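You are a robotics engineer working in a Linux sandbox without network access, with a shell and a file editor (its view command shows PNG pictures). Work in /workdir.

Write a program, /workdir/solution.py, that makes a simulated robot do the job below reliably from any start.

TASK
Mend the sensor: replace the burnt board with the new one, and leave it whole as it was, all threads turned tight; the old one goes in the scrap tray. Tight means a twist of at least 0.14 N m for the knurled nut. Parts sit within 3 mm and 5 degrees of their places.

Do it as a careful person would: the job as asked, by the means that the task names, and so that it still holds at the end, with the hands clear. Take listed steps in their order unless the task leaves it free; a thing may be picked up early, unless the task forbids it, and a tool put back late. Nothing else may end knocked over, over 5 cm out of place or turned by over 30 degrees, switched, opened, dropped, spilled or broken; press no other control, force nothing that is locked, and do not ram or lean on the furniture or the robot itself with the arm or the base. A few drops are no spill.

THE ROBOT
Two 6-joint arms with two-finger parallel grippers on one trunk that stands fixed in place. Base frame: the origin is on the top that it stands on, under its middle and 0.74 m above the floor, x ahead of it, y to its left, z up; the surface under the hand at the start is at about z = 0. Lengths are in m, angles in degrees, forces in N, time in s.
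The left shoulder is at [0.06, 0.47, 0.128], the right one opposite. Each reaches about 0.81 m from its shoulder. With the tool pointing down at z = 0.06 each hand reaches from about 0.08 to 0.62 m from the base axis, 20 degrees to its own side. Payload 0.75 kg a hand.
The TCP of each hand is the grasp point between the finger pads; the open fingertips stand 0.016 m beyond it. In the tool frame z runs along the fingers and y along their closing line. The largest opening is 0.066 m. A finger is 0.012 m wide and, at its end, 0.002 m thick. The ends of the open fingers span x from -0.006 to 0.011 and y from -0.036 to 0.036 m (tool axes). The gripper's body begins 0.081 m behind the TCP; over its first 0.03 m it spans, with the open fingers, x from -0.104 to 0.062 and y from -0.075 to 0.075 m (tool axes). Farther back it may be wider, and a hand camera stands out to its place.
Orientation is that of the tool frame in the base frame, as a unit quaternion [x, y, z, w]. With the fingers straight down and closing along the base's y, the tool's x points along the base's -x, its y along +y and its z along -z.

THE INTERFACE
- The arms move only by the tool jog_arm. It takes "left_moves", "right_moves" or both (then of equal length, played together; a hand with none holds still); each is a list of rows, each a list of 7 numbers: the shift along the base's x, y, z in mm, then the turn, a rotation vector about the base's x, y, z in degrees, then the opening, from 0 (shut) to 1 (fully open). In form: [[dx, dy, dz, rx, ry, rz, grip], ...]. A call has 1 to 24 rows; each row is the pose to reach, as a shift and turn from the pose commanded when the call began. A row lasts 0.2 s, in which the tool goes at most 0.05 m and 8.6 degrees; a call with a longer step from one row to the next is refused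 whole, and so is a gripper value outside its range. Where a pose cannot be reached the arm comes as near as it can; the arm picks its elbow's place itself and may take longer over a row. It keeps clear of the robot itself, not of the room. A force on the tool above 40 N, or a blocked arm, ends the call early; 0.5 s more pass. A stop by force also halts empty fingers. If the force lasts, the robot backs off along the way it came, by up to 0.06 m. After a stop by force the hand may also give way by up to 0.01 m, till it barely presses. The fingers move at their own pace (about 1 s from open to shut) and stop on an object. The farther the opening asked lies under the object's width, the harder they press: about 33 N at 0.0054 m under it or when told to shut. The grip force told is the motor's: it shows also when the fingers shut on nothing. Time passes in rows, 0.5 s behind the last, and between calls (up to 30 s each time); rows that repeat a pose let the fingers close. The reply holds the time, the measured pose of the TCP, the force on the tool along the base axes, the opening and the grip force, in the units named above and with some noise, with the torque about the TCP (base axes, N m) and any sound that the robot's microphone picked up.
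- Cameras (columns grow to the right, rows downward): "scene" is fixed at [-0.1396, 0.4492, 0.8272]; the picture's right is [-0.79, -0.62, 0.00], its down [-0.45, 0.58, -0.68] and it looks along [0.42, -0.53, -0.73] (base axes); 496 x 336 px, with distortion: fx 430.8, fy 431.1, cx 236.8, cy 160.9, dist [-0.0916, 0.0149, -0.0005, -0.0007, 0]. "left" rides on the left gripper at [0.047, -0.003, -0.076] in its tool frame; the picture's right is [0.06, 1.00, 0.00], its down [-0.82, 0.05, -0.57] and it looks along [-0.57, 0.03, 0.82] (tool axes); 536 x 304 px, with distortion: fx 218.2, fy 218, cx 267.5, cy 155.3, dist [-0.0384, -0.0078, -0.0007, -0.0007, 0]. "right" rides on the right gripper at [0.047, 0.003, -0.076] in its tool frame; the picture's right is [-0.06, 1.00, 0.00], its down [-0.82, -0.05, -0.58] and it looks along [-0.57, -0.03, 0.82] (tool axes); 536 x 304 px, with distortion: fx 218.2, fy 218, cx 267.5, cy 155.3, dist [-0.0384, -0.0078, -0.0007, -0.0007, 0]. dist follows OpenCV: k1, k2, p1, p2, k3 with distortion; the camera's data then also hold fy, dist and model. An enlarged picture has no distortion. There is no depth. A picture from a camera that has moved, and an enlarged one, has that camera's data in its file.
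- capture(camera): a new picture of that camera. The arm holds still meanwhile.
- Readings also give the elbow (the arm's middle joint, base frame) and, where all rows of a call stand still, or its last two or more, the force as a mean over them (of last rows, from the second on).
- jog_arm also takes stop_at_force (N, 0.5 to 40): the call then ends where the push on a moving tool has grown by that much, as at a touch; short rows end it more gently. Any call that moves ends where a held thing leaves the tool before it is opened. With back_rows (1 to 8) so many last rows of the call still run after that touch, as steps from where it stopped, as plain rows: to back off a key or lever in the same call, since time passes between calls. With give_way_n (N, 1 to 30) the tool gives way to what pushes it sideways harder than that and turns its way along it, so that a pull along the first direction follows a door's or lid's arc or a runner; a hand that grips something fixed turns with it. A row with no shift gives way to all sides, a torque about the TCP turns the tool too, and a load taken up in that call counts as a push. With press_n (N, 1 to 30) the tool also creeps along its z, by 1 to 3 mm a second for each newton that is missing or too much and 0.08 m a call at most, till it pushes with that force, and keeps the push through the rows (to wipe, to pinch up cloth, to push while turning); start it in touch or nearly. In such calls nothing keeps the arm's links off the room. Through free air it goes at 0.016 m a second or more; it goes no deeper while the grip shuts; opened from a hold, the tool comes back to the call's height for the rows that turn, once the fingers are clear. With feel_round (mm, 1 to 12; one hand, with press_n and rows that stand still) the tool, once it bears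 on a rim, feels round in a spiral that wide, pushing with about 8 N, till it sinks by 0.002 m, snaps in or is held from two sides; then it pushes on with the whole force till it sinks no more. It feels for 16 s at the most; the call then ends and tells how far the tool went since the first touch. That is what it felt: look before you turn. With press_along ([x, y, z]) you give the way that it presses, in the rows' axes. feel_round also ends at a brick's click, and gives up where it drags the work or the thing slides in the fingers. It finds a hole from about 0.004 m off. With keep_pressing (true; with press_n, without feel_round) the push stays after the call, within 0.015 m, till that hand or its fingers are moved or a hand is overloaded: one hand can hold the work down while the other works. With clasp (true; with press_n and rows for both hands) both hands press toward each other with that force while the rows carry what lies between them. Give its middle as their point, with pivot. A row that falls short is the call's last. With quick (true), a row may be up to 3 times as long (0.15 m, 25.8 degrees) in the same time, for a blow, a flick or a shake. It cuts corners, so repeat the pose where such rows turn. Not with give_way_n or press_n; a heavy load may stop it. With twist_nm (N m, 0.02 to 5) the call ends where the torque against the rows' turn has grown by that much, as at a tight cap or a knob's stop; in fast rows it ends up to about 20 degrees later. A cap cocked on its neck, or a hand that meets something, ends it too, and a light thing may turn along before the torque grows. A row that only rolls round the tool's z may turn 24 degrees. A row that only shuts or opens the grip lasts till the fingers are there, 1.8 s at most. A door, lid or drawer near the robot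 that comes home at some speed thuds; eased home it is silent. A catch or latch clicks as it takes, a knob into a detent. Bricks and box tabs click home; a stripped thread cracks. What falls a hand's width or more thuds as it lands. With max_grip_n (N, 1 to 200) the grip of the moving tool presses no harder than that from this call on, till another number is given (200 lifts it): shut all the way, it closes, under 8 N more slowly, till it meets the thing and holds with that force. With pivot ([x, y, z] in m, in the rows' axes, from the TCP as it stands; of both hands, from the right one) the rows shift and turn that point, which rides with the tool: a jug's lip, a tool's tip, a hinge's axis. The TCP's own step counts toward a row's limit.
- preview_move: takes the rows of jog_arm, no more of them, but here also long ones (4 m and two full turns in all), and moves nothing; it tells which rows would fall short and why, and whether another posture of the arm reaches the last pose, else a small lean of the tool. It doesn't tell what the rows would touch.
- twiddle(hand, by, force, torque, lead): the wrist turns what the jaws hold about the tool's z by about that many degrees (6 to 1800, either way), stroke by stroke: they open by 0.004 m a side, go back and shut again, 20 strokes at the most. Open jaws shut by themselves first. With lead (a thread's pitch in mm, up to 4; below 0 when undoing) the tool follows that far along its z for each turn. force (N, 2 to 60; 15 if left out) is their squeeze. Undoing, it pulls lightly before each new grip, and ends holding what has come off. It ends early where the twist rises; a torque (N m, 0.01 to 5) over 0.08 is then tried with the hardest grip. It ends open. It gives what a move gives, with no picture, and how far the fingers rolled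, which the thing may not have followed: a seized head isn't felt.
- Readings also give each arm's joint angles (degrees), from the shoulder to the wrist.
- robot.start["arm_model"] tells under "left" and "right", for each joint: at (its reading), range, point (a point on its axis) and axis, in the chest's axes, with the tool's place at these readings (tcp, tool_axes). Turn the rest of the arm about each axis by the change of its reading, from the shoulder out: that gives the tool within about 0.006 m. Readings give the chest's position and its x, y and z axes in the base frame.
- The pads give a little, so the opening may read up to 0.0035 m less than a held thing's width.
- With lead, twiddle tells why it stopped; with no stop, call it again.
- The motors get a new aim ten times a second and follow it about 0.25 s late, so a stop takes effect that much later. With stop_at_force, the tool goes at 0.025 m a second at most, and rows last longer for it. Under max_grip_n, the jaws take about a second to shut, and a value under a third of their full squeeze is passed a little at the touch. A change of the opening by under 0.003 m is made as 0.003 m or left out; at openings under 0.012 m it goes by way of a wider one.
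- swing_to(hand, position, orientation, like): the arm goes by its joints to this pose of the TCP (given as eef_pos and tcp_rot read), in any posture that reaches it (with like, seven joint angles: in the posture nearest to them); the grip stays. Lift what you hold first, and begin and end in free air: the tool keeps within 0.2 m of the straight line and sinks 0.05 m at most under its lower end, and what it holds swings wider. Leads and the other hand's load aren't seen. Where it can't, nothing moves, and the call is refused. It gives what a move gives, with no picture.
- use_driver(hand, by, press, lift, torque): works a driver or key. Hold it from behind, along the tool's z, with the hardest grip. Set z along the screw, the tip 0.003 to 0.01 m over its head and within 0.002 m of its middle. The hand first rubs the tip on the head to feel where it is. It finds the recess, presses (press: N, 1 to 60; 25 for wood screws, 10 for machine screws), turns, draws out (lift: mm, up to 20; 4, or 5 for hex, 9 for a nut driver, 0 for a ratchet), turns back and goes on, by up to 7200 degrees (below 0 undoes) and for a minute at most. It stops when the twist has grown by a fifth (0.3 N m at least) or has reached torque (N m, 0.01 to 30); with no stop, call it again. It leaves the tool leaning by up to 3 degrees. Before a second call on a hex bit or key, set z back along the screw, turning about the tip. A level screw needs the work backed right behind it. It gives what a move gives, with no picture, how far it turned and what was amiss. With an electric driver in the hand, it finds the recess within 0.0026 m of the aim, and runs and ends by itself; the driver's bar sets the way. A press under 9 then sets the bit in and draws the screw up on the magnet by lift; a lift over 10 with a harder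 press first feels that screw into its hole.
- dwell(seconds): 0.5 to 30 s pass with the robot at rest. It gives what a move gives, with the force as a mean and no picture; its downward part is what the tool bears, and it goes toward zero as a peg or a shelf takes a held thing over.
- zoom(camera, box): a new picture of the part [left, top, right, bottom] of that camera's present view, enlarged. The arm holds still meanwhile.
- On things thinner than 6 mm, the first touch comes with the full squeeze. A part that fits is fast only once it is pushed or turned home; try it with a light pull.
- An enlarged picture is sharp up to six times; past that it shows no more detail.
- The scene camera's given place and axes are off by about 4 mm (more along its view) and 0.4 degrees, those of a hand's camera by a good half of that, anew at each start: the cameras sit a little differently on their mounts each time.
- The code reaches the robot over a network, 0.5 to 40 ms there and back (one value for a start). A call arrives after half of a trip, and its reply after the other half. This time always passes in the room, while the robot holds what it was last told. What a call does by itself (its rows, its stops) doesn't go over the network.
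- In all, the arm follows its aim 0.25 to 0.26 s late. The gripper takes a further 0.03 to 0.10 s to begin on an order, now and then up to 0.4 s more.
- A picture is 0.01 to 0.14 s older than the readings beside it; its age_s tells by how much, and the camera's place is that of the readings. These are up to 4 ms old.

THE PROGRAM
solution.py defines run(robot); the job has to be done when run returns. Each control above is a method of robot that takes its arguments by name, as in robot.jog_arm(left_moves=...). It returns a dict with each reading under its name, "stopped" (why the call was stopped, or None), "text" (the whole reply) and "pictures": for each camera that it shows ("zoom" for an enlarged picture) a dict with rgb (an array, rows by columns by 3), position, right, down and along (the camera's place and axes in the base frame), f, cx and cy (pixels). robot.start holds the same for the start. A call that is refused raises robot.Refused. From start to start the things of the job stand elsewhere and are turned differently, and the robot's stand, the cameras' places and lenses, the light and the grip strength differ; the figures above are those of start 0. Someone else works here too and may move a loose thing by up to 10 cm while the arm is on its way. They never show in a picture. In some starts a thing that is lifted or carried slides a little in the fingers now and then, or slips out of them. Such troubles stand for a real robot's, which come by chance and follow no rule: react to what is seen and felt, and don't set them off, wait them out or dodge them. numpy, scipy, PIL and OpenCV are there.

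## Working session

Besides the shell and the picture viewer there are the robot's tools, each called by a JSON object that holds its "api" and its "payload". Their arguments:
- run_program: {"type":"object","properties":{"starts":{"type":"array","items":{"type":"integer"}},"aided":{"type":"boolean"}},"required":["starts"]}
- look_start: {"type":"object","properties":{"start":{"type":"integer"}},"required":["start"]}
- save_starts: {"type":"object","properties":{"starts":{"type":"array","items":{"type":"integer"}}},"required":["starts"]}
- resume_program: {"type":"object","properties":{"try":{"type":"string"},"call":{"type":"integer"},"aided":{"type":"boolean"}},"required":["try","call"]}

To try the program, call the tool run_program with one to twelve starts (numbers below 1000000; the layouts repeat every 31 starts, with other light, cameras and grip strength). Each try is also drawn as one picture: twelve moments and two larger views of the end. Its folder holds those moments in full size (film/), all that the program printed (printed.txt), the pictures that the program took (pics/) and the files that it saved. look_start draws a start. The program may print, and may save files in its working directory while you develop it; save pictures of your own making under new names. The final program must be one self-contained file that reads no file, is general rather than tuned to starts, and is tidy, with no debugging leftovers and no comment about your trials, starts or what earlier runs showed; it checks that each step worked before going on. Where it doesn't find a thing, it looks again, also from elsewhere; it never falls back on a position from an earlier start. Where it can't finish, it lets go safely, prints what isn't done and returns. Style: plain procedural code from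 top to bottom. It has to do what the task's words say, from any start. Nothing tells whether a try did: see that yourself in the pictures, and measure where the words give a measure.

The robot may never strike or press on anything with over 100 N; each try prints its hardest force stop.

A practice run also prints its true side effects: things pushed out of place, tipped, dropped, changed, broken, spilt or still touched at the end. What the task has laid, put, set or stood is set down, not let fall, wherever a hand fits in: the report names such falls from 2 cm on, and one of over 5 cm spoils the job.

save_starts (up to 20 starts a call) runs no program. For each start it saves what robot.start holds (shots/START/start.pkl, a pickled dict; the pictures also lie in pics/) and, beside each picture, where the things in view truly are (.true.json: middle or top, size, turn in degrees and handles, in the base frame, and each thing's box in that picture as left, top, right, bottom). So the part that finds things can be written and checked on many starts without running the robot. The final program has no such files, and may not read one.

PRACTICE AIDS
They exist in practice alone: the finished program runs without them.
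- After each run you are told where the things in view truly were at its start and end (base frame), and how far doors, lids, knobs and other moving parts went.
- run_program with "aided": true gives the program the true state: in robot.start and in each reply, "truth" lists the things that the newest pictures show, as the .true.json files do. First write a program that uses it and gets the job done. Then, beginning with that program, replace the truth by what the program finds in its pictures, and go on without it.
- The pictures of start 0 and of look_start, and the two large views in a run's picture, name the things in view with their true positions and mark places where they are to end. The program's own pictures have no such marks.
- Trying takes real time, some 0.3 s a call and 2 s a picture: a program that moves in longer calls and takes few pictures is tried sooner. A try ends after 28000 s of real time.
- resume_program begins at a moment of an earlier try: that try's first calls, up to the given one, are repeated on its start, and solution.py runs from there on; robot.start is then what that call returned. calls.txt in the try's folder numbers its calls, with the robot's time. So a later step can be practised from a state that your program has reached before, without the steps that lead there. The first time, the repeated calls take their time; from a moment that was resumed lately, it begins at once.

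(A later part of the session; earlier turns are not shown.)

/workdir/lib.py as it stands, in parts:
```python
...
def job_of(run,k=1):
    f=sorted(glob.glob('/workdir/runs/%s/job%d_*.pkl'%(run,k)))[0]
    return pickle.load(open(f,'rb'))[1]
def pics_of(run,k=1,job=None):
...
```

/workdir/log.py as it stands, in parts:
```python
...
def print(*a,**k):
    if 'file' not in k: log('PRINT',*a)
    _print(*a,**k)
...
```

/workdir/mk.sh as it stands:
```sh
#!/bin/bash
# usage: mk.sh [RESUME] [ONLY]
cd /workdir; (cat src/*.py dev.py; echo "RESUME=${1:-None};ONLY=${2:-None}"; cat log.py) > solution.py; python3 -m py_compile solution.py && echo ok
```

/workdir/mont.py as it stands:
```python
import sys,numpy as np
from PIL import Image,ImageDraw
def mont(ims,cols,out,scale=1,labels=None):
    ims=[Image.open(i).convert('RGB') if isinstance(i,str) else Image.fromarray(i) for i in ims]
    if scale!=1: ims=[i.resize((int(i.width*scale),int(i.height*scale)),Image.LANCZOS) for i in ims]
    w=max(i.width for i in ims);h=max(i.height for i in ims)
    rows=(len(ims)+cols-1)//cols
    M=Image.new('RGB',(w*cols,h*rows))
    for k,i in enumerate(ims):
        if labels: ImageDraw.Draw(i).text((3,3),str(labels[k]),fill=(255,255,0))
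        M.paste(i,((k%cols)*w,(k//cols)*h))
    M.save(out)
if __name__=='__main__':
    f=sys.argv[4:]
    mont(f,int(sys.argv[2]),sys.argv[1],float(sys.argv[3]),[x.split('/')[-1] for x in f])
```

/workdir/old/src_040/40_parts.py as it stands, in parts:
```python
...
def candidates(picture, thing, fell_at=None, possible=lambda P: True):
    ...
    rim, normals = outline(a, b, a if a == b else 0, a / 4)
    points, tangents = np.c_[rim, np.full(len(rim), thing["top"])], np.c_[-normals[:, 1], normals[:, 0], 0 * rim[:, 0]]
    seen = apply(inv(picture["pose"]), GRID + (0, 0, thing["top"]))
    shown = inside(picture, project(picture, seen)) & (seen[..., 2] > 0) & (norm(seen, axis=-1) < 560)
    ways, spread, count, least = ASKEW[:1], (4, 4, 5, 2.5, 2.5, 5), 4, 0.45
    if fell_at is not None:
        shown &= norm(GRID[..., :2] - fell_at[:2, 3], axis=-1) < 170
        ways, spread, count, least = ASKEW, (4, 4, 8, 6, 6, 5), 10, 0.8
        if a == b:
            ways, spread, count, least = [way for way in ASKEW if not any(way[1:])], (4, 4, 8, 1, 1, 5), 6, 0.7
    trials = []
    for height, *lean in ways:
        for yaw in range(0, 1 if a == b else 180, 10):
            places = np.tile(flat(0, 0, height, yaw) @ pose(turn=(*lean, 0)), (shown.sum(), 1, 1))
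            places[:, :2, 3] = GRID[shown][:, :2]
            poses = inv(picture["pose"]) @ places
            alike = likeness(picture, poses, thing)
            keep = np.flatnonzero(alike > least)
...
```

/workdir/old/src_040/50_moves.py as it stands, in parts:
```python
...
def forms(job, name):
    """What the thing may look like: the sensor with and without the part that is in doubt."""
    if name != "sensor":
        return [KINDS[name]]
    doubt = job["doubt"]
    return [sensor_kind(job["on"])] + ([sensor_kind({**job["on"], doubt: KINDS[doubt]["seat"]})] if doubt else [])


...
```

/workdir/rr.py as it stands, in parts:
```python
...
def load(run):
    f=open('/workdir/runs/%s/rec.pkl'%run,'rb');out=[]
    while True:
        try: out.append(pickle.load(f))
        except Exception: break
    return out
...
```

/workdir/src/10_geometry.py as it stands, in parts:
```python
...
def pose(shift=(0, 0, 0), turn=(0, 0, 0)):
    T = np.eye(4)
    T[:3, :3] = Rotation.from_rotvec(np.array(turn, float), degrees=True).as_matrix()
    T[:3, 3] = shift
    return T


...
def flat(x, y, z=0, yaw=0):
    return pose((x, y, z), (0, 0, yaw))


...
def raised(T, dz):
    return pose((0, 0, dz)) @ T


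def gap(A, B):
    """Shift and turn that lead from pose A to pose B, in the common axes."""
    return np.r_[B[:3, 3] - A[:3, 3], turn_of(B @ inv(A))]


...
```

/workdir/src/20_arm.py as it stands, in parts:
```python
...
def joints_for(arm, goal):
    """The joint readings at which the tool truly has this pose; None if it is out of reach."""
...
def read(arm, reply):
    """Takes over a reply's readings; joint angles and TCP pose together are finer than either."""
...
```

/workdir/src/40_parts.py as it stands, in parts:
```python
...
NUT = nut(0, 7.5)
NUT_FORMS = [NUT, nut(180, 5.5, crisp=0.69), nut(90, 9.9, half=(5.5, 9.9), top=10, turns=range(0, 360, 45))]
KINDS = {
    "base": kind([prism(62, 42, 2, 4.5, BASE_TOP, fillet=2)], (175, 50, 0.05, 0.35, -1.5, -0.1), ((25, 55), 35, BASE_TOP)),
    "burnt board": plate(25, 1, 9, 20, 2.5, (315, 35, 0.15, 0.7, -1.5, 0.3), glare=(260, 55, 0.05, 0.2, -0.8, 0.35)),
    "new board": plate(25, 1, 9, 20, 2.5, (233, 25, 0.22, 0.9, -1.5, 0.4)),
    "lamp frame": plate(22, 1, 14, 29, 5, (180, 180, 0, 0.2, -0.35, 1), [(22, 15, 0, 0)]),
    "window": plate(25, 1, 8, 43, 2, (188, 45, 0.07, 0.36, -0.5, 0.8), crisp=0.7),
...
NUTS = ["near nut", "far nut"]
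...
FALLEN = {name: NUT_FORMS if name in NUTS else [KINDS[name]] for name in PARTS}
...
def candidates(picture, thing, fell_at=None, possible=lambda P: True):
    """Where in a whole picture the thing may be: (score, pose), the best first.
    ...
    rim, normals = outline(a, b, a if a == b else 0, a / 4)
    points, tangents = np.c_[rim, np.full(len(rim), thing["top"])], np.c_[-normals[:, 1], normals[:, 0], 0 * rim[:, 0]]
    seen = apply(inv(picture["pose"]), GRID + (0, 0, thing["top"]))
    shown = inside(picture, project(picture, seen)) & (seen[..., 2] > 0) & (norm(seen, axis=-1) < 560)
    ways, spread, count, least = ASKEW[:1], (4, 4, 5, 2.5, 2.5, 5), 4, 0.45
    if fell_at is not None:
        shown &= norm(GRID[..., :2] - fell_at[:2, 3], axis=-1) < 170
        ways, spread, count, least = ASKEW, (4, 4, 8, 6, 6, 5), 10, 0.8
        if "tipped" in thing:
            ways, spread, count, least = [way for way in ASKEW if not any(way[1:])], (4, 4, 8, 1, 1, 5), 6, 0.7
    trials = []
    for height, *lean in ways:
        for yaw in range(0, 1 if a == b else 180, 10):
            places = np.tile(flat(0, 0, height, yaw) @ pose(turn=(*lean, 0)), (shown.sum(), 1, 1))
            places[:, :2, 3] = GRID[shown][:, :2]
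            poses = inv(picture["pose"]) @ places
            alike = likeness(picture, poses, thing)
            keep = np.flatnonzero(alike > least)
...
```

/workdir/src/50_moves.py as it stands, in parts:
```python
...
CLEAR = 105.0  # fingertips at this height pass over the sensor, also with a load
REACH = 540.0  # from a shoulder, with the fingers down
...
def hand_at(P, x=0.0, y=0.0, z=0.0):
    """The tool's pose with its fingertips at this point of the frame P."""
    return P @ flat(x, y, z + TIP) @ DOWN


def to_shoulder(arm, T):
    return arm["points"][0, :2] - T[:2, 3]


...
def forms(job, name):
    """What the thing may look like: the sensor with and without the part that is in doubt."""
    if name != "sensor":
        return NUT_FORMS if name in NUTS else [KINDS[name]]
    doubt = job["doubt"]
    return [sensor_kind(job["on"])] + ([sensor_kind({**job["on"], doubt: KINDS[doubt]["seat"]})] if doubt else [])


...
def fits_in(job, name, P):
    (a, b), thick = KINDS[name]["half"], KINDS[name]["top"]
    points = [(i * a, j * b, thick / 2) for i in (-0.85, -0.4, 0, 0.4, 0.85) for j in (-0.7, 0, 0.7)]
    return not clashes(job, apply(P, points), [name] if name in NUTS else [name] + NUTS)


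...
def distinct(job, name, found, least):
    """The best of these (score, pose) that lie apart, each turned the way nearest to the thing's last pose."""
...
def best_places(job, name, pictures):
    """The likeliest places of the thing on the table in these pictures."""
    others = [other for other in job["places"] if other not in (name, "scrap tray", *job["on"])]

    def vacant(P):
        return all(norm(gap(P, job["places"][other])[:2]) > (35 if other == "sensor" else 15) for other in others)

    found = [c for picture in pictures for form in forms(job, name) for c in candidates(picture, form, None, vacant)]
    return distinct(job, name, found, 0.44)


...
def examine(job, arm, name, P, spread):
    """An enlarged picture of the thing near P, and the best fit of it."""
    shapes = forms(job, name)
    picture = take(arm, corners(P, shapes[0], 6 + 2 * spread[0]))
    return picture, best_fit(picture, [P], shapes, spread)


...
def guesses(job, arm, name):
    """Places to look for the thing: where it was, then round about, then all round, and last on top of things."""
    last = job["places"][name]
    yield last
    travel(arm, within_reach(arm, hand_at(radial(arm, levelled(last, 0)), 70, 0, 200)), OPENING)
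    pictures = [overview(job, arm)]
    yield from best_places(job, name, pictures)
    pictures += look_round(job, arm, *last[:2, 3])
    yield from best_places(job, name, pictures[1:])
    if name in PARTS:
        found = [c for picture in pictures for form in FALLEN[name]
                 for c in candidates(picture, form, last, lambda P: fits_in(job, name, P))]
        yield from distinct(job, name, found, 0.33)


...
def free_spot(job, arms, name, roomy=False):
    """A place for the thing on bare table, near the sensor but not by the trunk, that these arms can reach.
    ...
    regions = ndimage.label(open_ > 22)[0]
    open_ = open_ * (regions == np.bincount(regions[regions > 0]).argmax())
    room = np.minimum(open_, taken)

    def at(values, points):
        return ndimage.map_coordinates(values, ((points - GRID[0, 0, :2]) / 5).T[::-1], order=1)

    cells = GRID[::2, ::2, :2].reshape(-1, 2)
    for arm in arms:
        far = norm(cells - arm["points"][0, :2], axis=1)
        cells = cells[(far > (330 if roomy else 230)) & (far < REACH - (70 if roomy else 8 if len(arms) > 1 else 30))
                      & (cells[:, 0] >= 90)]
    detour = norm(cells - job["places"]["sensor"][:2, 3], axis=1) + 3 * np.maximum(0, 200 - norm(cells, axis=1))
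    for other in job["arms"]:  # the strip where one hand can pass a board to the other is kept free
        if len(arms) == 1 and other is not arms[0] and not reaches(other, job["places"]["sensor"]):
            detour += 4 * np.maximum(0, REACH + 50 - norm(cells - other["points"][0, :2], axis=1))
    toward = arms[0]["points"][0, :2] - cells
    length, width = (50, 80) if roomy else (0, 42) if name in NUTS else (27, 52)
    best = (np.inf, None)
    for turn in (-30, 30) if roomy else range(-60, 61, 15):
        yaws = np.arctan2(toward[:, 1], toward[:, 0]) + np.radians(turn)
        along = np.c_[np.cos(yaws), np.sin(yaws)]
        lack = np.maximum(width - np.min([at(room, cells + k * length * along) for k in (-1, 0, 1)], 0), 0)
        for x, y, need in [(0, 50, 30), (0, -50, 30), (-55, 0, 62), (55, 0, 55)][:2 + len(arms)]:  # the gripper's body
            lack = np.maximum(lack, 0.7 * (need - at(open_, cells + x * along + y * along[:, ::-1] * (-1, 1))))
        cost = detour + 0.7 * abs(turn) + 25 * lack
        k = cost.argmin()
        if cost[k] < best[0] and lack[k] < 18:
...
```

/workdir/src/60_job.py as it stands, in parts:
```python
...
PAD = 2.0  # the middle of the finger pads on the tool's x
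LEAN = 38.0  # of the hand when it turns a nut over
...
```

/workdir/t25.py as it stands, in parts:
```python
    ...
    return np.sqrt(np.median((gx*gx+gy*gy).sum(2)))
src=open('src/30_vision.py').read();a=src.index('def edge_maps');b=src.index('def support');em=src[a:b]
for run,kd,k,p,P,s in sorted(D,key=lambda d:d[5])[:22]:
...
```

```bash
cd /workdir && cat runs/041*/log.txt | cut -c1-170 | head -150
```

```text
[3 672]    rec 0.93 n96 (0.1 0.2 0.0) yaw -113 tipped 0
[5 674]    rec 0.88 n94 (0.5 0.6 0.5) yaw -113 tipped 0
[5 674]  located right near nut (230.0 -70.5 0.6 -113.1) [(227, -70, 0, -137.0, 0), (245, -19, 0, -137.0, 0)]  5
[5 674] PRINT 0 [(227, -70, 0, -137.0, 0), (245, -19, 0, -137.0, 0)]
[6 674]  spot near nut (390.0 -360.0 -131.5)
[6 674]   down (230.8 -68.7 19.6) open 42
[7 675]   settle True (-1.2 -0.7 1.5 -0.1 0.2 0.1)
[8 677]   go z4 (0.4 0.7 1.1 -0.1 -0.0 0.1) F(0.9 1.6 3.7) Tz0.00 w42.1 
[9 678]   settle True (0.5 0.4 -0.2 -0.2 -0.0 0.0)
[11 680]   shut near nut (231.0 -68.7 19.3) F(-1.4 -4.0 -0.4) Tz0.02 w17.7 
[12 681]   go z18 (0.1 1.9 -2.2 -0.2 0.1 0.0) F(1.2 3.2 -4.7) Tz0.05 w17.7 
[16 686]    rec 0.60 n60 (-0.2 0.1 0.3 0.0 1.4 0.0) tilt 1.4
[16 686]   grasp True (1.7 0.1 -18.5 -0.1 1.8 -0.1) [(414, -327, 38, -153.0, 0), (245, -19, 0, -137.0, 0)] [(136, -45, 0, -104.0, 0)]
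[18 689]   go z1 (-0.7 0.5 4.0 0.2 -0.1 0.1) F(-4.7 -1.7 11.0) Tz0.05 w17.7 
[23 695]    rec 0.86 n90 (0.1 -0.6 4.3 0.2 0.1 0.0) tilt 0.2
[25 696]    rec 0.86 n91 (-0.1 0.1 0.2 0.2 0.1 -0.0) tilt 0.2
[25 696]   down (414.6 -331.3 24.1) open 42
[27 698]   settle True (-1.1 -1.1 2.5 0.2 0.0 -0.3)
[28 699]   go z8 (-0.2 -1.0 -1.1 -0.1 -0.5 -0.0) F(-5.7 -2.2 2.0) Tz0.16 w41.6 
[30 701]   settle True (-0.9 -0.0 -0.1 0.4 -0.1 -0.4)
[32 703]   shut near nut (414.5 -332.1 24.3) F(3.7 -0.6 0.5) Tz0.16 w17.7 
[34 708]   roll -180 wr-98 sl-1.5 (414.8 -331.1 76.4) F(1.5 0.3 -5.3) Tz-0.08 w17.7 
[36 711]   go z8 (0.8 -0.1 1.2 0.1 -0.1 0.1) F(1.3 0.8 3.1) Tz0.19 w17.5 
[39 716]  turned over near nut
[40 718]   go z255 (1.2 6.8 -2.2 0.9 0.9 1.6) F(-4.6 -2.8 -4.3) Tz-0.02 w65.5 
[52 726] LOOKED [(415, -326, -4, -41.0, 90), (245, -19, 0, -137.0, 0)]
[55 733]    rec 0.64 n100 (-0.9 -1.4 1.5) yaw -132 tipped 90
[57 735]    rec 0.54 n97 (0.2 0.2 0.5) yaw -131 tipped 90
[57 735]  located right near nut (418.4 -327.1 2.0 -131.4) [(415, -326, -4, -41.0, 90), (245, -19, 0, -137.0, 0)]  5
[57 735] PRINT 90 [(415, -326, -4, -41.0, 90), (245, -19, 0, -137.0, 0)]
[58 735]  spot near nut (400.0 -340.0 -129.1)
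[58 735]   down (419.7 -325.6 21.0) open 42
[62 740]   settle True (0.1 0.1 3.6 -0.0 0.3 0.2)
[63 741]   go z5 (-0.3 0.1 -1.1 -0.0 0.1 0.2) F(0.3 0.0 3.7) Tz0.05 w41.4 
[66 744]   settle True (-0.2 0.3 -0.9 0.0 -0.1 0.1)
[68 746]   shut near nut (420.6 -324.3 19.9) F(3.6 0.4 0.8) Tz0.03 w17.5 
[69 747]   go z19 (-0.1 -0.1 -4.0 -0.1 0.3 -0.0) F(0.8 -0.6 -5.4) Tz0.05 w17.5 
[74 757]    rec 0.49 n99 (0.4 -0.1 -0.3 0.0 0.4 0.1) tilt 0.2
[74 757]   grasp True (3.3 0.1 -18.1 1.6 -0.1 -180.0) [(423, -307, 35, 140.0, 91), (245, -19, 0, -137.0, 0)] [(136, -45, 0, -104.0, 0)]
[76 760]   go z1 (0.5 -1.1 3.6 0.1 -0.3 0.1) F(-2.3 -2.4 14.6) Tz0.04 w17.5 
[82 773]    rec 0.67 n94 (-2.2 1.5 3.1 0.0 -0.6 0.3) tilt 0.6
[84 774]    rec 0.65 n94 (-0.4 0.0 0.0 -0.0 -0.4 -0.0) tilt 0.4
[84 774]   down (426.6 -309.7 25.2) open 42
[86 776]   settle True (-0.0 -0.6 3.6 0.0 -0.4 -0.3)
[87 778]   go z9 (-0.3 -0.4 -1.2 -0.0 0.3 0.2) F(-5.7 -1.9 2.5) Tz0.13 w42.6 
[90 780]   settle True (0.6 -0.2 0.4 0.1 0.2 0.1)
[92 782]   shut near nut (427.7 -309.0 26.6) F(-0.8 -0.4 -0.6) Tz0.01 w17.5 
[94 787]   roll -180 wr-102 sl-0.6 (426.9 -305.7 77.9) F(-0.2 -0.9 -5.3) Tz-0.03 w17.5 
[96 790]   go z5 (-0.1 -0.3 -0.4 -0.4 -0.1 -0.4) F(2.0 0.0 2.7) Tz0.18 w17.5 
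[99 794]  turned over near nut
[102 801]    rec 0.74 n153 (4.2 6.3 1.2) yaw -129 tipped 180
[104 803]    rec 0.68 n148 (0.4 -0.3 0.4) yaw -129 tipped 180
[104 803]  located right near nut (433.4 -300.1 1.6 -128.9) [(430, -300, 0, -106.0, 180), (245, -19, 0, -137.0, 0)]  5
[104 803] PRINT 180 [(430, -300, 0, -106.0, 180), (245, -19, 0, -137.0, 0)]
[106 805]    rec 0.77 n154 (-0.5 0.4 1.8) yaw -129 tipped 180
[108 806]    rec 0.65 n148 (0.5 -0.3 0.1) yaw -129 tipped 180
[108 806]  located right near nut (433.4 -300.0 1.8 -128.9) [(430, -300, 0, -106.0, 180), (245, -19, 0, -137.0, 0)]  5
[109 806]  spot near nut (400.0 -340.0 -129.1)
[109 806]   down (435.2 -299.2 20.8) open 42
[110 808]   settle True (-0.5 -0.6 3.3 -0.0 0.3 0.2)
[111 810]   go z5 (1.3 -0.4 1.2 -0.2 -0.2 0.1) F(0.8 1.1 3.4) Tz-0.01 w41.4 
[112 811]   settle True (-0.8 0.1 -0.7 0.1 0.3 -0.1)
[114 813]   shut near nut (435.0 -298.7 20.2) F(-0.4 -0.2 0.3) Tz-0.01 w18.6 
[115 814]   go z19 (1.5 0.6 -1.8 -0.1 0.3 0.0) F(0.0 0.5 -6.5) Tz0.03 w18.6 
[119 818]    rec 0.72 n121 (-0.6 0.1 0.1 0.5 1.3 0.0) tilt 1.5
[119 818]   grasp True (1.4 0.1 -18.3 0.8 1.3 0.3) [(425, -306, 40, -79.0, 180), (245, -19, 0, -137.0, 0)] [(136, -45, 0, -104.0, 0)]
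[121 821]   go z1 (-0.2 1.9 3.5 0.2 0.3 -0.0) F(-1.2 -0.3 17.1) Tz-0.08 w18.6 
[126 828]    rec 0.62 n143 (-1.8 -1.2 4.4 -0.4 2.2 -0.0) tilt 2.2
[128 829]    rec 0.63 n143 (1.6 0.3 1.0 0.2 1.7 -0.0) tilt 1.7
[128 829]   down (423.9 -308.7 22.2) open 42
[130 831]   settle True (-0.5 -0.2 3.4 0.1 -0.0 -0.0)
[131 832]   go z6 (0.0 -0.9 0.5 0.2 -0.3 -0.2) F(-7.6 -4.0 6.1) Tz0.32 w41.9 
[131 832]   settle True (0.0 -0.9 0.5 0.2 -0.3 -0.2)
[133 834]   shut near nut (424.9 -309.8 23.0) F(-0.9 0.5 -0.7) Tz-0.02 w18.6 
[135 839]   roll -180 wr-101 sl-1.4 (425.6 -308.0 74.2) F(-0.2 0.4 -4.0) Tz-0.08 w18.6 
[137 843]   go z9 (1.1 0.3 1.3 0.2 -0.0 -0.3) F(-0.5 -2.5 6.4) Tz0.17 w18.6 
[140 847]  turned over near nut
[143 854]    rec 0.58 n128 (1.8 2.6 0.9) yaw 51 tipped 90
[145 856]    rec 0.55 n131 (0.4 -0.1 0.3) yaw 49 tipped 90
[145 856]  located right near nut (430.4 -300.5 1.2 48.7) [(426, -301, -4, 142.0, 90), (245, -19, 0, -137.0, 0)]  5
[146 856]  spot near nut (400.0 -340.0 -129.1)
[146 856]   down (431.7 -299.0 20.2) open 42
[150 861]   settle True (-0.8 -0.2 1.6 -0.1 0.0 0.3)
[151 863]   go z4 (-0.0 -0.2 0.5 -0.0 0.0 -0.0) F(2.0 1.6 3.4) Tz0.06 w41.6 
[151 863]   settle True (-0.0 -0.2 0.5 -0.0 0.0 -0.0)
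[153 865]   shut near nut (431.5 -299.3 20.7) F(2.9 0.4 -0.3) Tz-0.03 w17.5 
[154 866]   go z20 (-0.8 0.1 -1.7 -0.1 0.2 0.1) F(0.6 -0.3 -5.9) Tz0.01 w17.5 
[159 876]    rec 0.70 n100 (0.1 -0.1 1.0 -0.0 1.4 -0.6) tilt 1.8
[159 876]   grasp True (1.5 0.1 -18.5 -2.2 -0.0 179.4) [(428, -305, 37, -38.0, 89), (245, -19, 0, -137.0, 0)] [(136, -45, 0, -104.0, 0)]
[161 879]   go z1 (0.6 0.2 4.0 0.1 -0.0 -0.2) F(-1.9 -0.9 13.7) Tz0.03 w17.5 
[167 892]    rec 0.67 n94 (-2.2 0.9 3.1 0.0 -0.4 1.2) tilt 0.4
[169 893]    rec 0.68 n92 (-0.0 0.2 0.1 0.0 0.2 -0.1) tilt 0.2
[169 893]   down (426.0 -309.3 25.3) open 42
[171 895]   settle True (-0.7 -0.6 3.8 0.2 -0.2 0.0)
[172 897]   go z9 (-0.3 -0.5 -0.9 -0.0 0.2 -0.3) F(-5.4 -1.1 2.7) Tz0.24 w41.4 
[172 897]   settle True (-0.3 -0.5 -0.9 -0.0 0.2 -0.3)
[174 899]   shut near nut (426.0 -309.6 24.5) F(-1.2 0.1 0.7) Tz-0.12 w17.7 
[176 904]   roll -180 wr-103 sl-1.2 (425.7 -307.8 76.0) F(-0.4 0.2 -3.7) Tz0.00 w17.7 
[178 907]   go z6 (0.4 0.4 0.5 0.1 -0.0 -0.1) F(-0.7 -1.3 6.2) Tz0.15 w17.7 
[181 912]  turned over near nut
[184 918]    rec 0.85 n95 (0.2 2.3 1.6) yaw -129 tipped 0
[186 920]    rec 0.73 n94 (0.2 -0.1 0.8) yaw -129 tipped 0
[186 920]  located right near nut (429.2 -302.7 2.4 -129.3) [(426, -303, 0, 163.0, 0), (245, -19, 0, -137.0, 0)]  5
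[186 920]   down (431.0 -301.9 21.4) open 42
[188 922]   settle True (-0.1 0.5 2.0 -0.1 -0.1 0.0)
[189 924]   go z5 (1.9 0.9 1.5 -0.1 -0.2 -0.0) F(1.4 0.9 3.8) Tz-0.02 w41.6 
[190 925]   settle True (0.0 -0.2 -0.1 -0.1 0.5 0.0)
[192 927]   shut near nut (431.1 -302.2 21.2) F(-0.2 -0.3 -0.4) Tz0.02 w18.9 
[193 928]   go z20 (-0.7 -0.5 -2.7 -0.1 0.3 -0.0) F(0.5 -0.3 -5.9) Tz-0.01 w18.9 
[196 932]    rec 0.85 n381 (-0.9 -1.0 0.8 -1.2 0.6 0.2) tilt 1.3
[196 932]  glanced sensor
[198 933]    rec 0.93 n66 (-0.5 0.1 0.5 0.1 1.6 0.0) tilt 1.4
[198 933]   grasp True (1.3 0.1 -18.3 0.1 2.1 -0.1) [(145, -7, 97, -145.0, 0), (245, -19, 0, -137.0, 0)] [(136, -45, 0, -104.0, 0)]
[201 936]   settle True (0.1 0.6 -1.4 0.6 0.2 0.1)
[201 936]   from (147.3 -6.0 103.8)
[202 938]   swing 94.1 (147.1 -6.9 93.8) F(0.1 -0.9 2.5) Tz-0.02 w18.9 
[203 938]    rec 0.91 n67 (0.0 -0.0 0.1 -0.1 0.2 -0.0) tilt 0.5
[203 938]   grasp True (1.3 0.0 -18.2 -0.0 2.3 -0.1) [(144, -8, 75, -145.0, 2), (245, -19, 0, -137.0, 0)] [(136, -45, 0, -104.0, 0)]
[204 939]   go z71 (0.1 -0.3 4.4 0.1 0.3 0.0) F(0.4 -2.4 15.7) Tz-0.02 w18.9 
[209 944]    rec 0.77 n678 (-0.8 -0.8 0.3 -1.0 0.4 0.2) tilt 1.1
[209 944]    rec 0.82 n702 (-0.8 -0.8 0.3 -1.0 0.4 0.1) tilt 1.1
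[211 945]    rec 0.77 n672 (-1.1 -1.4 -0.3 -1.0 0.8 -0.0) tilt 1.3
[211 945]    rec 0.81 n706 (-1.1 -1.3 -0.3 -1.0 0.8 -0.1) tilt 1.2
[215 948]    rec 0.74 n354 (-1.1 -1.4 1.1 -1.1 1.1 -0.0) tilt 1.6
[215 948]    rec 0.70 n94 (0.0 -0.3 1.1 -0.0 -0.0 0.0) tilt 1.6
[215 948]  watch near nut True 71.1 (137.3 -45.4 0.3 76.4) [(135, -45, 0, -103.0, 0)] [73, 0]
[215 948]  located right sensor (137.3 -45.4 0.3 76.4) [(135, -45, 0, -103.0, 0)] {'near nut': np.float64(71.1)} 6
[215 948] PRINT {'new board': 20, 'lamp frame': 29, 'window': 43, 'gel carrier': 51, 'bezel': 59, 'near nut': np.float64(71.14541726283878)} [(144, -8, 73, -145.0, 0), (2
[215 948] PRINT The sensor is mended, both nuts are tight and the burnt board is in the scrap tray.
[219 955] END
```

```bash
cd /workdir && cat > t31.py <<'EOF'
from lib import *
seen={}
for f in sorted(glob.glob('runs/0[34]*/job13_*.pkl')):
    run=f.split('/')[1];seen[int(run.split('start')[1])%31]=f
out=[]
for n,f in sorted(seen.items()):
    job=pickle.load(open(f,'rb'))[1]
    arm=min(job['arms'],key=lambda a:norm(to_shoulder(a,job['places']['sensor'])));arm['held']=1
    try:
        S=free_spot(job,[arm],'near nut',roomy=True)@flat(-45,0)
        g=hand_at(S@flat(0,0,7)@pose(turn=(0,LEAN,0)),-PAD,0,-2)
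        ok=[joints_for(arm,T) is not None for T in (g,g@flat(0,0,-30),raised(g,50),raised(g,CLEAR)@flat(0,0,0,180),hand_at(S),hand_at(S@flat(0,0,0,180)),hand_at(S@flat(0,0,105,180)))]
        out.append('%d%s(%d %d)%s'%(n,arm['side'][0],*S[:2,3],'' if all(ok) else ok))
    except Trouble as e: out.append('%d NONE'%n)
print(*out)
import time
for run,src,k,a,b in (('041_start634','040_start634',13,41,52),('040_start626','040_start626',14,909,922)):
    job=job_of(src,k);job['form']={};job,pics=pics_of(run,job=job);name='near nut' if k==13 else 'far nut'
    P=[p for n,p in pics.items() if a<=n<=b];t=time.time()
    job['places'][name]=last=flat(400,-300) if k==13 else flat(128,-62)
    if k==14: job['on']['near nut']=68
    others=[(round(s,2),f['tipped'],Q[:2,3].round()) for p in P for f in NUT_FORMS for s,Q in candidates(p,f)]
    print(run,len(P),sorted([o for o in others if o[2][0]<450],key=lambda o:-o[0])[:12],time.time()-t)
    print([Q[:3,3].round() for Q in best_places(job,name,P)])
    found=[(s,Q,f['tipped']) for p in P for f in NUT_FORMS for s,Q in candidates(p,f,last,lambda Q:fits_in(job,name,Q))]
    print([(round(s,2),t,Q[:3,3].round()) for s,Q,t in sorted(found,key=lambda c:-c[0])[:10]],time.time()-t)
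    print([Q[:3,3].round() for Q in distinct(job,name,[c[:2] for c in found],0.33)])
EOF
python3 t31.py | sed 's/array//g'
```

```text
0 NONE 1 NONE 2r(322 -35) 3l(369 96) 4l(340 79) 5 NONE 6 NONE 7l(93 98) 8l(340 90) 9l(390 86) 10r(418 -304) 11r(418 -304) 12 NONE 13r(116 -97) 14r(419 -326) 15l(127 96) 16l(368 85) 17l(312 35) 18r(430 -326) 19 NONE 20l(82 98) 21l(301 182) 22r(404 -333) 23l(104 97) 24 NONE 25 NONE 26r(421 -348) 27 NONE 28 NONE 29l(290 181) 30l(258 156)
041_start634 6 [(np.float64(0.79), 90, ([ 334., -272.])), (np.float64(0.71), 0, ([245., -11.])), (np.float64(0.7), 0, ([250., -22.])), (np.float64(0.69), 0, ([248., -17.])), (np.float64(0.67), 90, ([ 335., -274.])), (np.float64(0.64), 180, ([245., -10.])), (np.float64(0.63), 180, ([250., -22.])), (np.float64(0.62), 180, ([247., -17.])), (np.float64(0.6), 180, ([254., -29.])), (np.float64(0.6), 180, ([251., -20.])), (np.float64(0.58), 0, ([ 416., -328.])), (np.float64(0.58), 90, ([ 64., -44.]))] 8.275806188583374
[([ 334., -272.,    0.]), ([ 64., -44.,   0.]), ([ 416., -328.,    0.]), ([ 90., -85.,   0.])]
[(np.float64(0.71), 90, ([ 278., -285.,   66.])), (np.float64(0.69), 90, ([ 335., -272.,    2.])), (np.float64(0.56), 0, ([ 414., -326.,   15.])), (np.float64(0.56), 0, ([ 416., -328.,   -1.])), (np.float64(0.54), 180, ([ 416., -328.,   -1.])), (np.float64(0.53), 0, ([ 411., -329.,   16.])), (np.float64(0.52), 180, ([ 418., -329.,    2.])), (np.float64(0.52), 180, ([ 417., -328.,   -6.])), (np.float64(0.52), 180, ([ 411., -329.,   17.])), (np.float64(0.5), 0, ([ 416., -329.,    1.]))] 28.691001415252686
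[([ 278., -285.,   66.]), ([ 335., -272.,    2.]), ([ 414., -326.,   15.]), ([ 397., -321.,   63.]), ([ 299., -208.,   12.])]
040_start626 6 [(np.float64(0.83), 0, ([174.,  -4.])), (np.float64(0.72), 0, ([191.,  -4.])), (np.float64(0.68), 180, ([172., -17.])), (np.float64(0.66), 180, ([191.,  -3.])), (np.float64(0.65), 0, ([173., -15.])), (np.float64(0.59), 0, ([182.,   1.])), (np.float64(0.58), 180, ([194., -17.])), (np.float64(0.58), 180, ([175.,  -5.])), (np.float64(0.57), 90, ([207., -42.])), (np.float64(0.56), 0, ([195., -17.])), (np.float64(0.51), 90, ([226., -51.])), (np.float64(0.51), 90, ([223., -38.]))] 8.533495426177979
[([174.,  -4.,   0.]), ([191.,  -4.,   0.]), ([207., -42.,   0.]), ([226., -51.,   0.]), ([ 87., -51.,   0.])]
[(np.float64(0.7), 90, ([ -2., -40.,  63.])), (np.float64(0.7), 90, ([165., -97.,  16.])), (np.float64(0.68), 90, ([219., -57.,  42.])), (np.float64(0.65), 90, ([223., -55.,  16.])), (np.float64(0.59), 90, ([151., -93.,  43.])), (np.float64(0.52), 90, ([217., -43.,  39.])), (np.float64(0.51), 90, ([214., -46.,  65.])), (np.float64(0.47), 90, ([203., -58.,  61.])), (np.float64(0.47), 90, ([ 52., -14.,  72.])), (np.float64(0.46), 90, ([20.,  2., 24.]))] 28.194349765777588
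[([165., -97.,  16.]), ([219., -57.,  42.]), ([203., -58.,  61.]), ([220., -40.,  17.]), ([ 86., -65.,  -1.])]
```

```bash
cd /workdir && python3 - <<'EOF'
def sub(f,a,b):
    s=open(f).read();assert s.count(a)==1,(f,a,s.count(a));open(f,'w').write(s.replace(a,b))
V,P,M,J='src/30_vision.py','src/40_parts.py','src/50_moves.py','src/60_job.py'
sub(P,'half=(5.5, 9.9), top=10, ','')
sub(P,'        if "tipped" in thing:\n','        if a == b:\n')
sub(M,'return NUT_FORMS if name in NUTS else [KINDS[name]]','return [KINDS[name]]')
sub(M,'    shapes = forms(job, name)\n','    shapes = NUT_FORMS if name in NUTS else forms(job, name)\n')
sub(M,'''        found = [c for picture in pictures for form in FALLEN[name]
                 for c in candidates(picture, form, last, lambda P: fits_in(job, name, P))]
        yield from distinct(job, name, found, 0.33)
''','''        found = [candidates(picture, FALLEN[name][0], last, lambda P: fits_in(job, name, P)) for picture in pictures]
        yield from distinct(job, name, sum(found, []), 0.33)
''')
sub(M,'''        return all(norm(gap(P, job["places"][other])[:2]) > (35 if other == "sensor" else 15) for other in others)
''','''        apart = all(norm(gap(P, job["places"][other])[:2]) > (35 if other == "sensor" else 15) for other in others)
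        return apart and (name not in NUTS or fits_in(job, name, P))
''')
sub(M,'''    return distinct(job, name, found, 0.44)''','''    return distinct(job, name, found, 0.36 if name in NUTS else 0.44)''')
sub(M,'''    for arm in arms:
        far = norm(cells - arm["points"][0, :2], axis=1)
        cells = cells[(far > (330 if roomy else 230)) & (far < REACH - (70 if roomy else 8 if len(arms) > 1 else 30))
                      & (cells[:, 0] >= 90)]
''','''    nearest, farthest = (280, REACH - 55) if roomy else (230, REACH - (8 if len(arms) > 1 else 30))
    for arm in arms:
        far = norm(cells - arm["points"][0, :2], axis=1)
        cells = cells[(far > nearest) & (far < farthest) & (cells[:, 0] >= 90)]
''')
sub(M,'(50, 80) if roomy','(45, 70) if roomy')
sub(M,'for turn in (-30, 30) if roomy else','for turn in (-60, -40, -20, 20, 40, 60) if roomy else')
EOF
sed -i 's/for f in NUT_FORMS for s,Q/for f in NUT_FORMS[:1] for s,Q/' t31.py; sed -i "s/ok=\[joints_for(arm,T) is not None/ok=[int(joints_for(arm,T) is not None and off_trunk(T))/" t31.py; python3 t31.py | sed 's/array//g;s/np.float64//g' | cut -c1-900
```

```text
0l(231 202) 1l(244 219) 2r(308 -25) 3l(366 98) 4l(293 80) 5r(414 -107) 6r(64 -152) 7l(234 190) 8l(294 90) 9l(386 78) 10r(415 -165) 11r(427 -248) 12 NONE 13r(135 -125) 14r(425 -332) 15l(145 85) 16l(377 98) 17l(309 46) 18r(76 -151) 19 NONE 20l(401 245) 21l(254 171) 22r(344 -310) 23l(125 135) 24l(358 45) 25r(424 -119) 26r(384 -404) 27r(136 -135) 28l(252 216) 29l(255 182) 30l(254 146)
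041_start634 6 [((0.71), 0, ([245., -11.])), ((0.7), 0, ([250., -22.])), ((0.69), 0, ([248., -17.])), ((0.58), 0, ([ 416., -328.])), ((0.53), 0, ([ 417., -328.])), ((0.51), 0, ([ 416., -329.])), ((0.46), 0, ([ 415., -328.])), ((0.46), 0, ([254., -30.])), ((0.46), 0, ([251., -21.])), ((0.42), 0, ([ 415., -329.])), ((0.4), 0, ([ 418., -328.])), ((0.38), 0, ([ 91., -86.]))] 1.4722273349761963
[([ 416., -328.,    0.])]
[((0.56), 0, ([ 414., -326.,   15.])), ((0.56), 0, ([ 416., -328.,   -1.])), ((0.53), 0, ([ 411., -329.,   16.])), ((0.5), 0, ([ 416., -329.,    1.])), ((0.49), 0, ([ 411., -327.,   14.])), ((0.49), 0, ([ 417., -328.,   -6.])), ((0.48), 0, ([ 410., -323.,   39.])), ((0.45), 0, ([ 401., -329.,   41.])), ((0.44), 0, ([ 402., -323.,   44.])), ((0.44), 0, ([ 415., -328.,    0.]))] 4.114628791809082
[([ 414., -326.,   15.]), ([ 309., -239.,   66.]), ([ 392., -329.,   67.]), ([ 306., -223.,   42.])]
040_start626 6 [((0.83), 0, ([174.,  -4.])), ((0.72), 0, ([191.,  -4.])), ((0.65), 0, ([173., -15.])), ((0.59), 0, ([182.,   1.])), ((0.56), 0, ([195., -17.])), ((0.43), 0, ([ 339., -204.])), ((0.42), 0, ([ 341., -206.])), ((0.42), 0, ([ 86., -64.])), ((0.4), 0, ([100., -71.])), ((0.39), 0, ([ 94., -44.])), ((0.39), 0, ([ 89., -52.])), ((0.38), 0, ([220., -36.]))] 1.3944387435913086
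[([ 86., -64.,   0.])]
[((0.44), 0, ([124., -60.,  64.])), ((0.41), 0, ([ 85., -65.,  -4.])), ((0.38), 0, ([104., -67.,  15.])), ((0.37), 0, ([121., -59.,  67.])), ((0.37), 0, ([160., -84.,  69.])), ((0.37), 0, ([125., -60.,  66.])), ((0.37), 0, ([  6., -32.,  14.])), ((0.36), 0, ([221., -35.,  21.])), ((0.36), 0, ([151., -91.,  45.])), ((0.35), 0, ([27.,  2., 22.]))] 4.15475869178772
[([124., -60.,  64.]), ([ 85., -65.,  -4.]), ([104., -67.,  15.]), ([160., -84.,  69.]), ([221., -35.,  21.])]
```

```bash
cd /workdir && ./mk.sh None None
```

```text
ok
```

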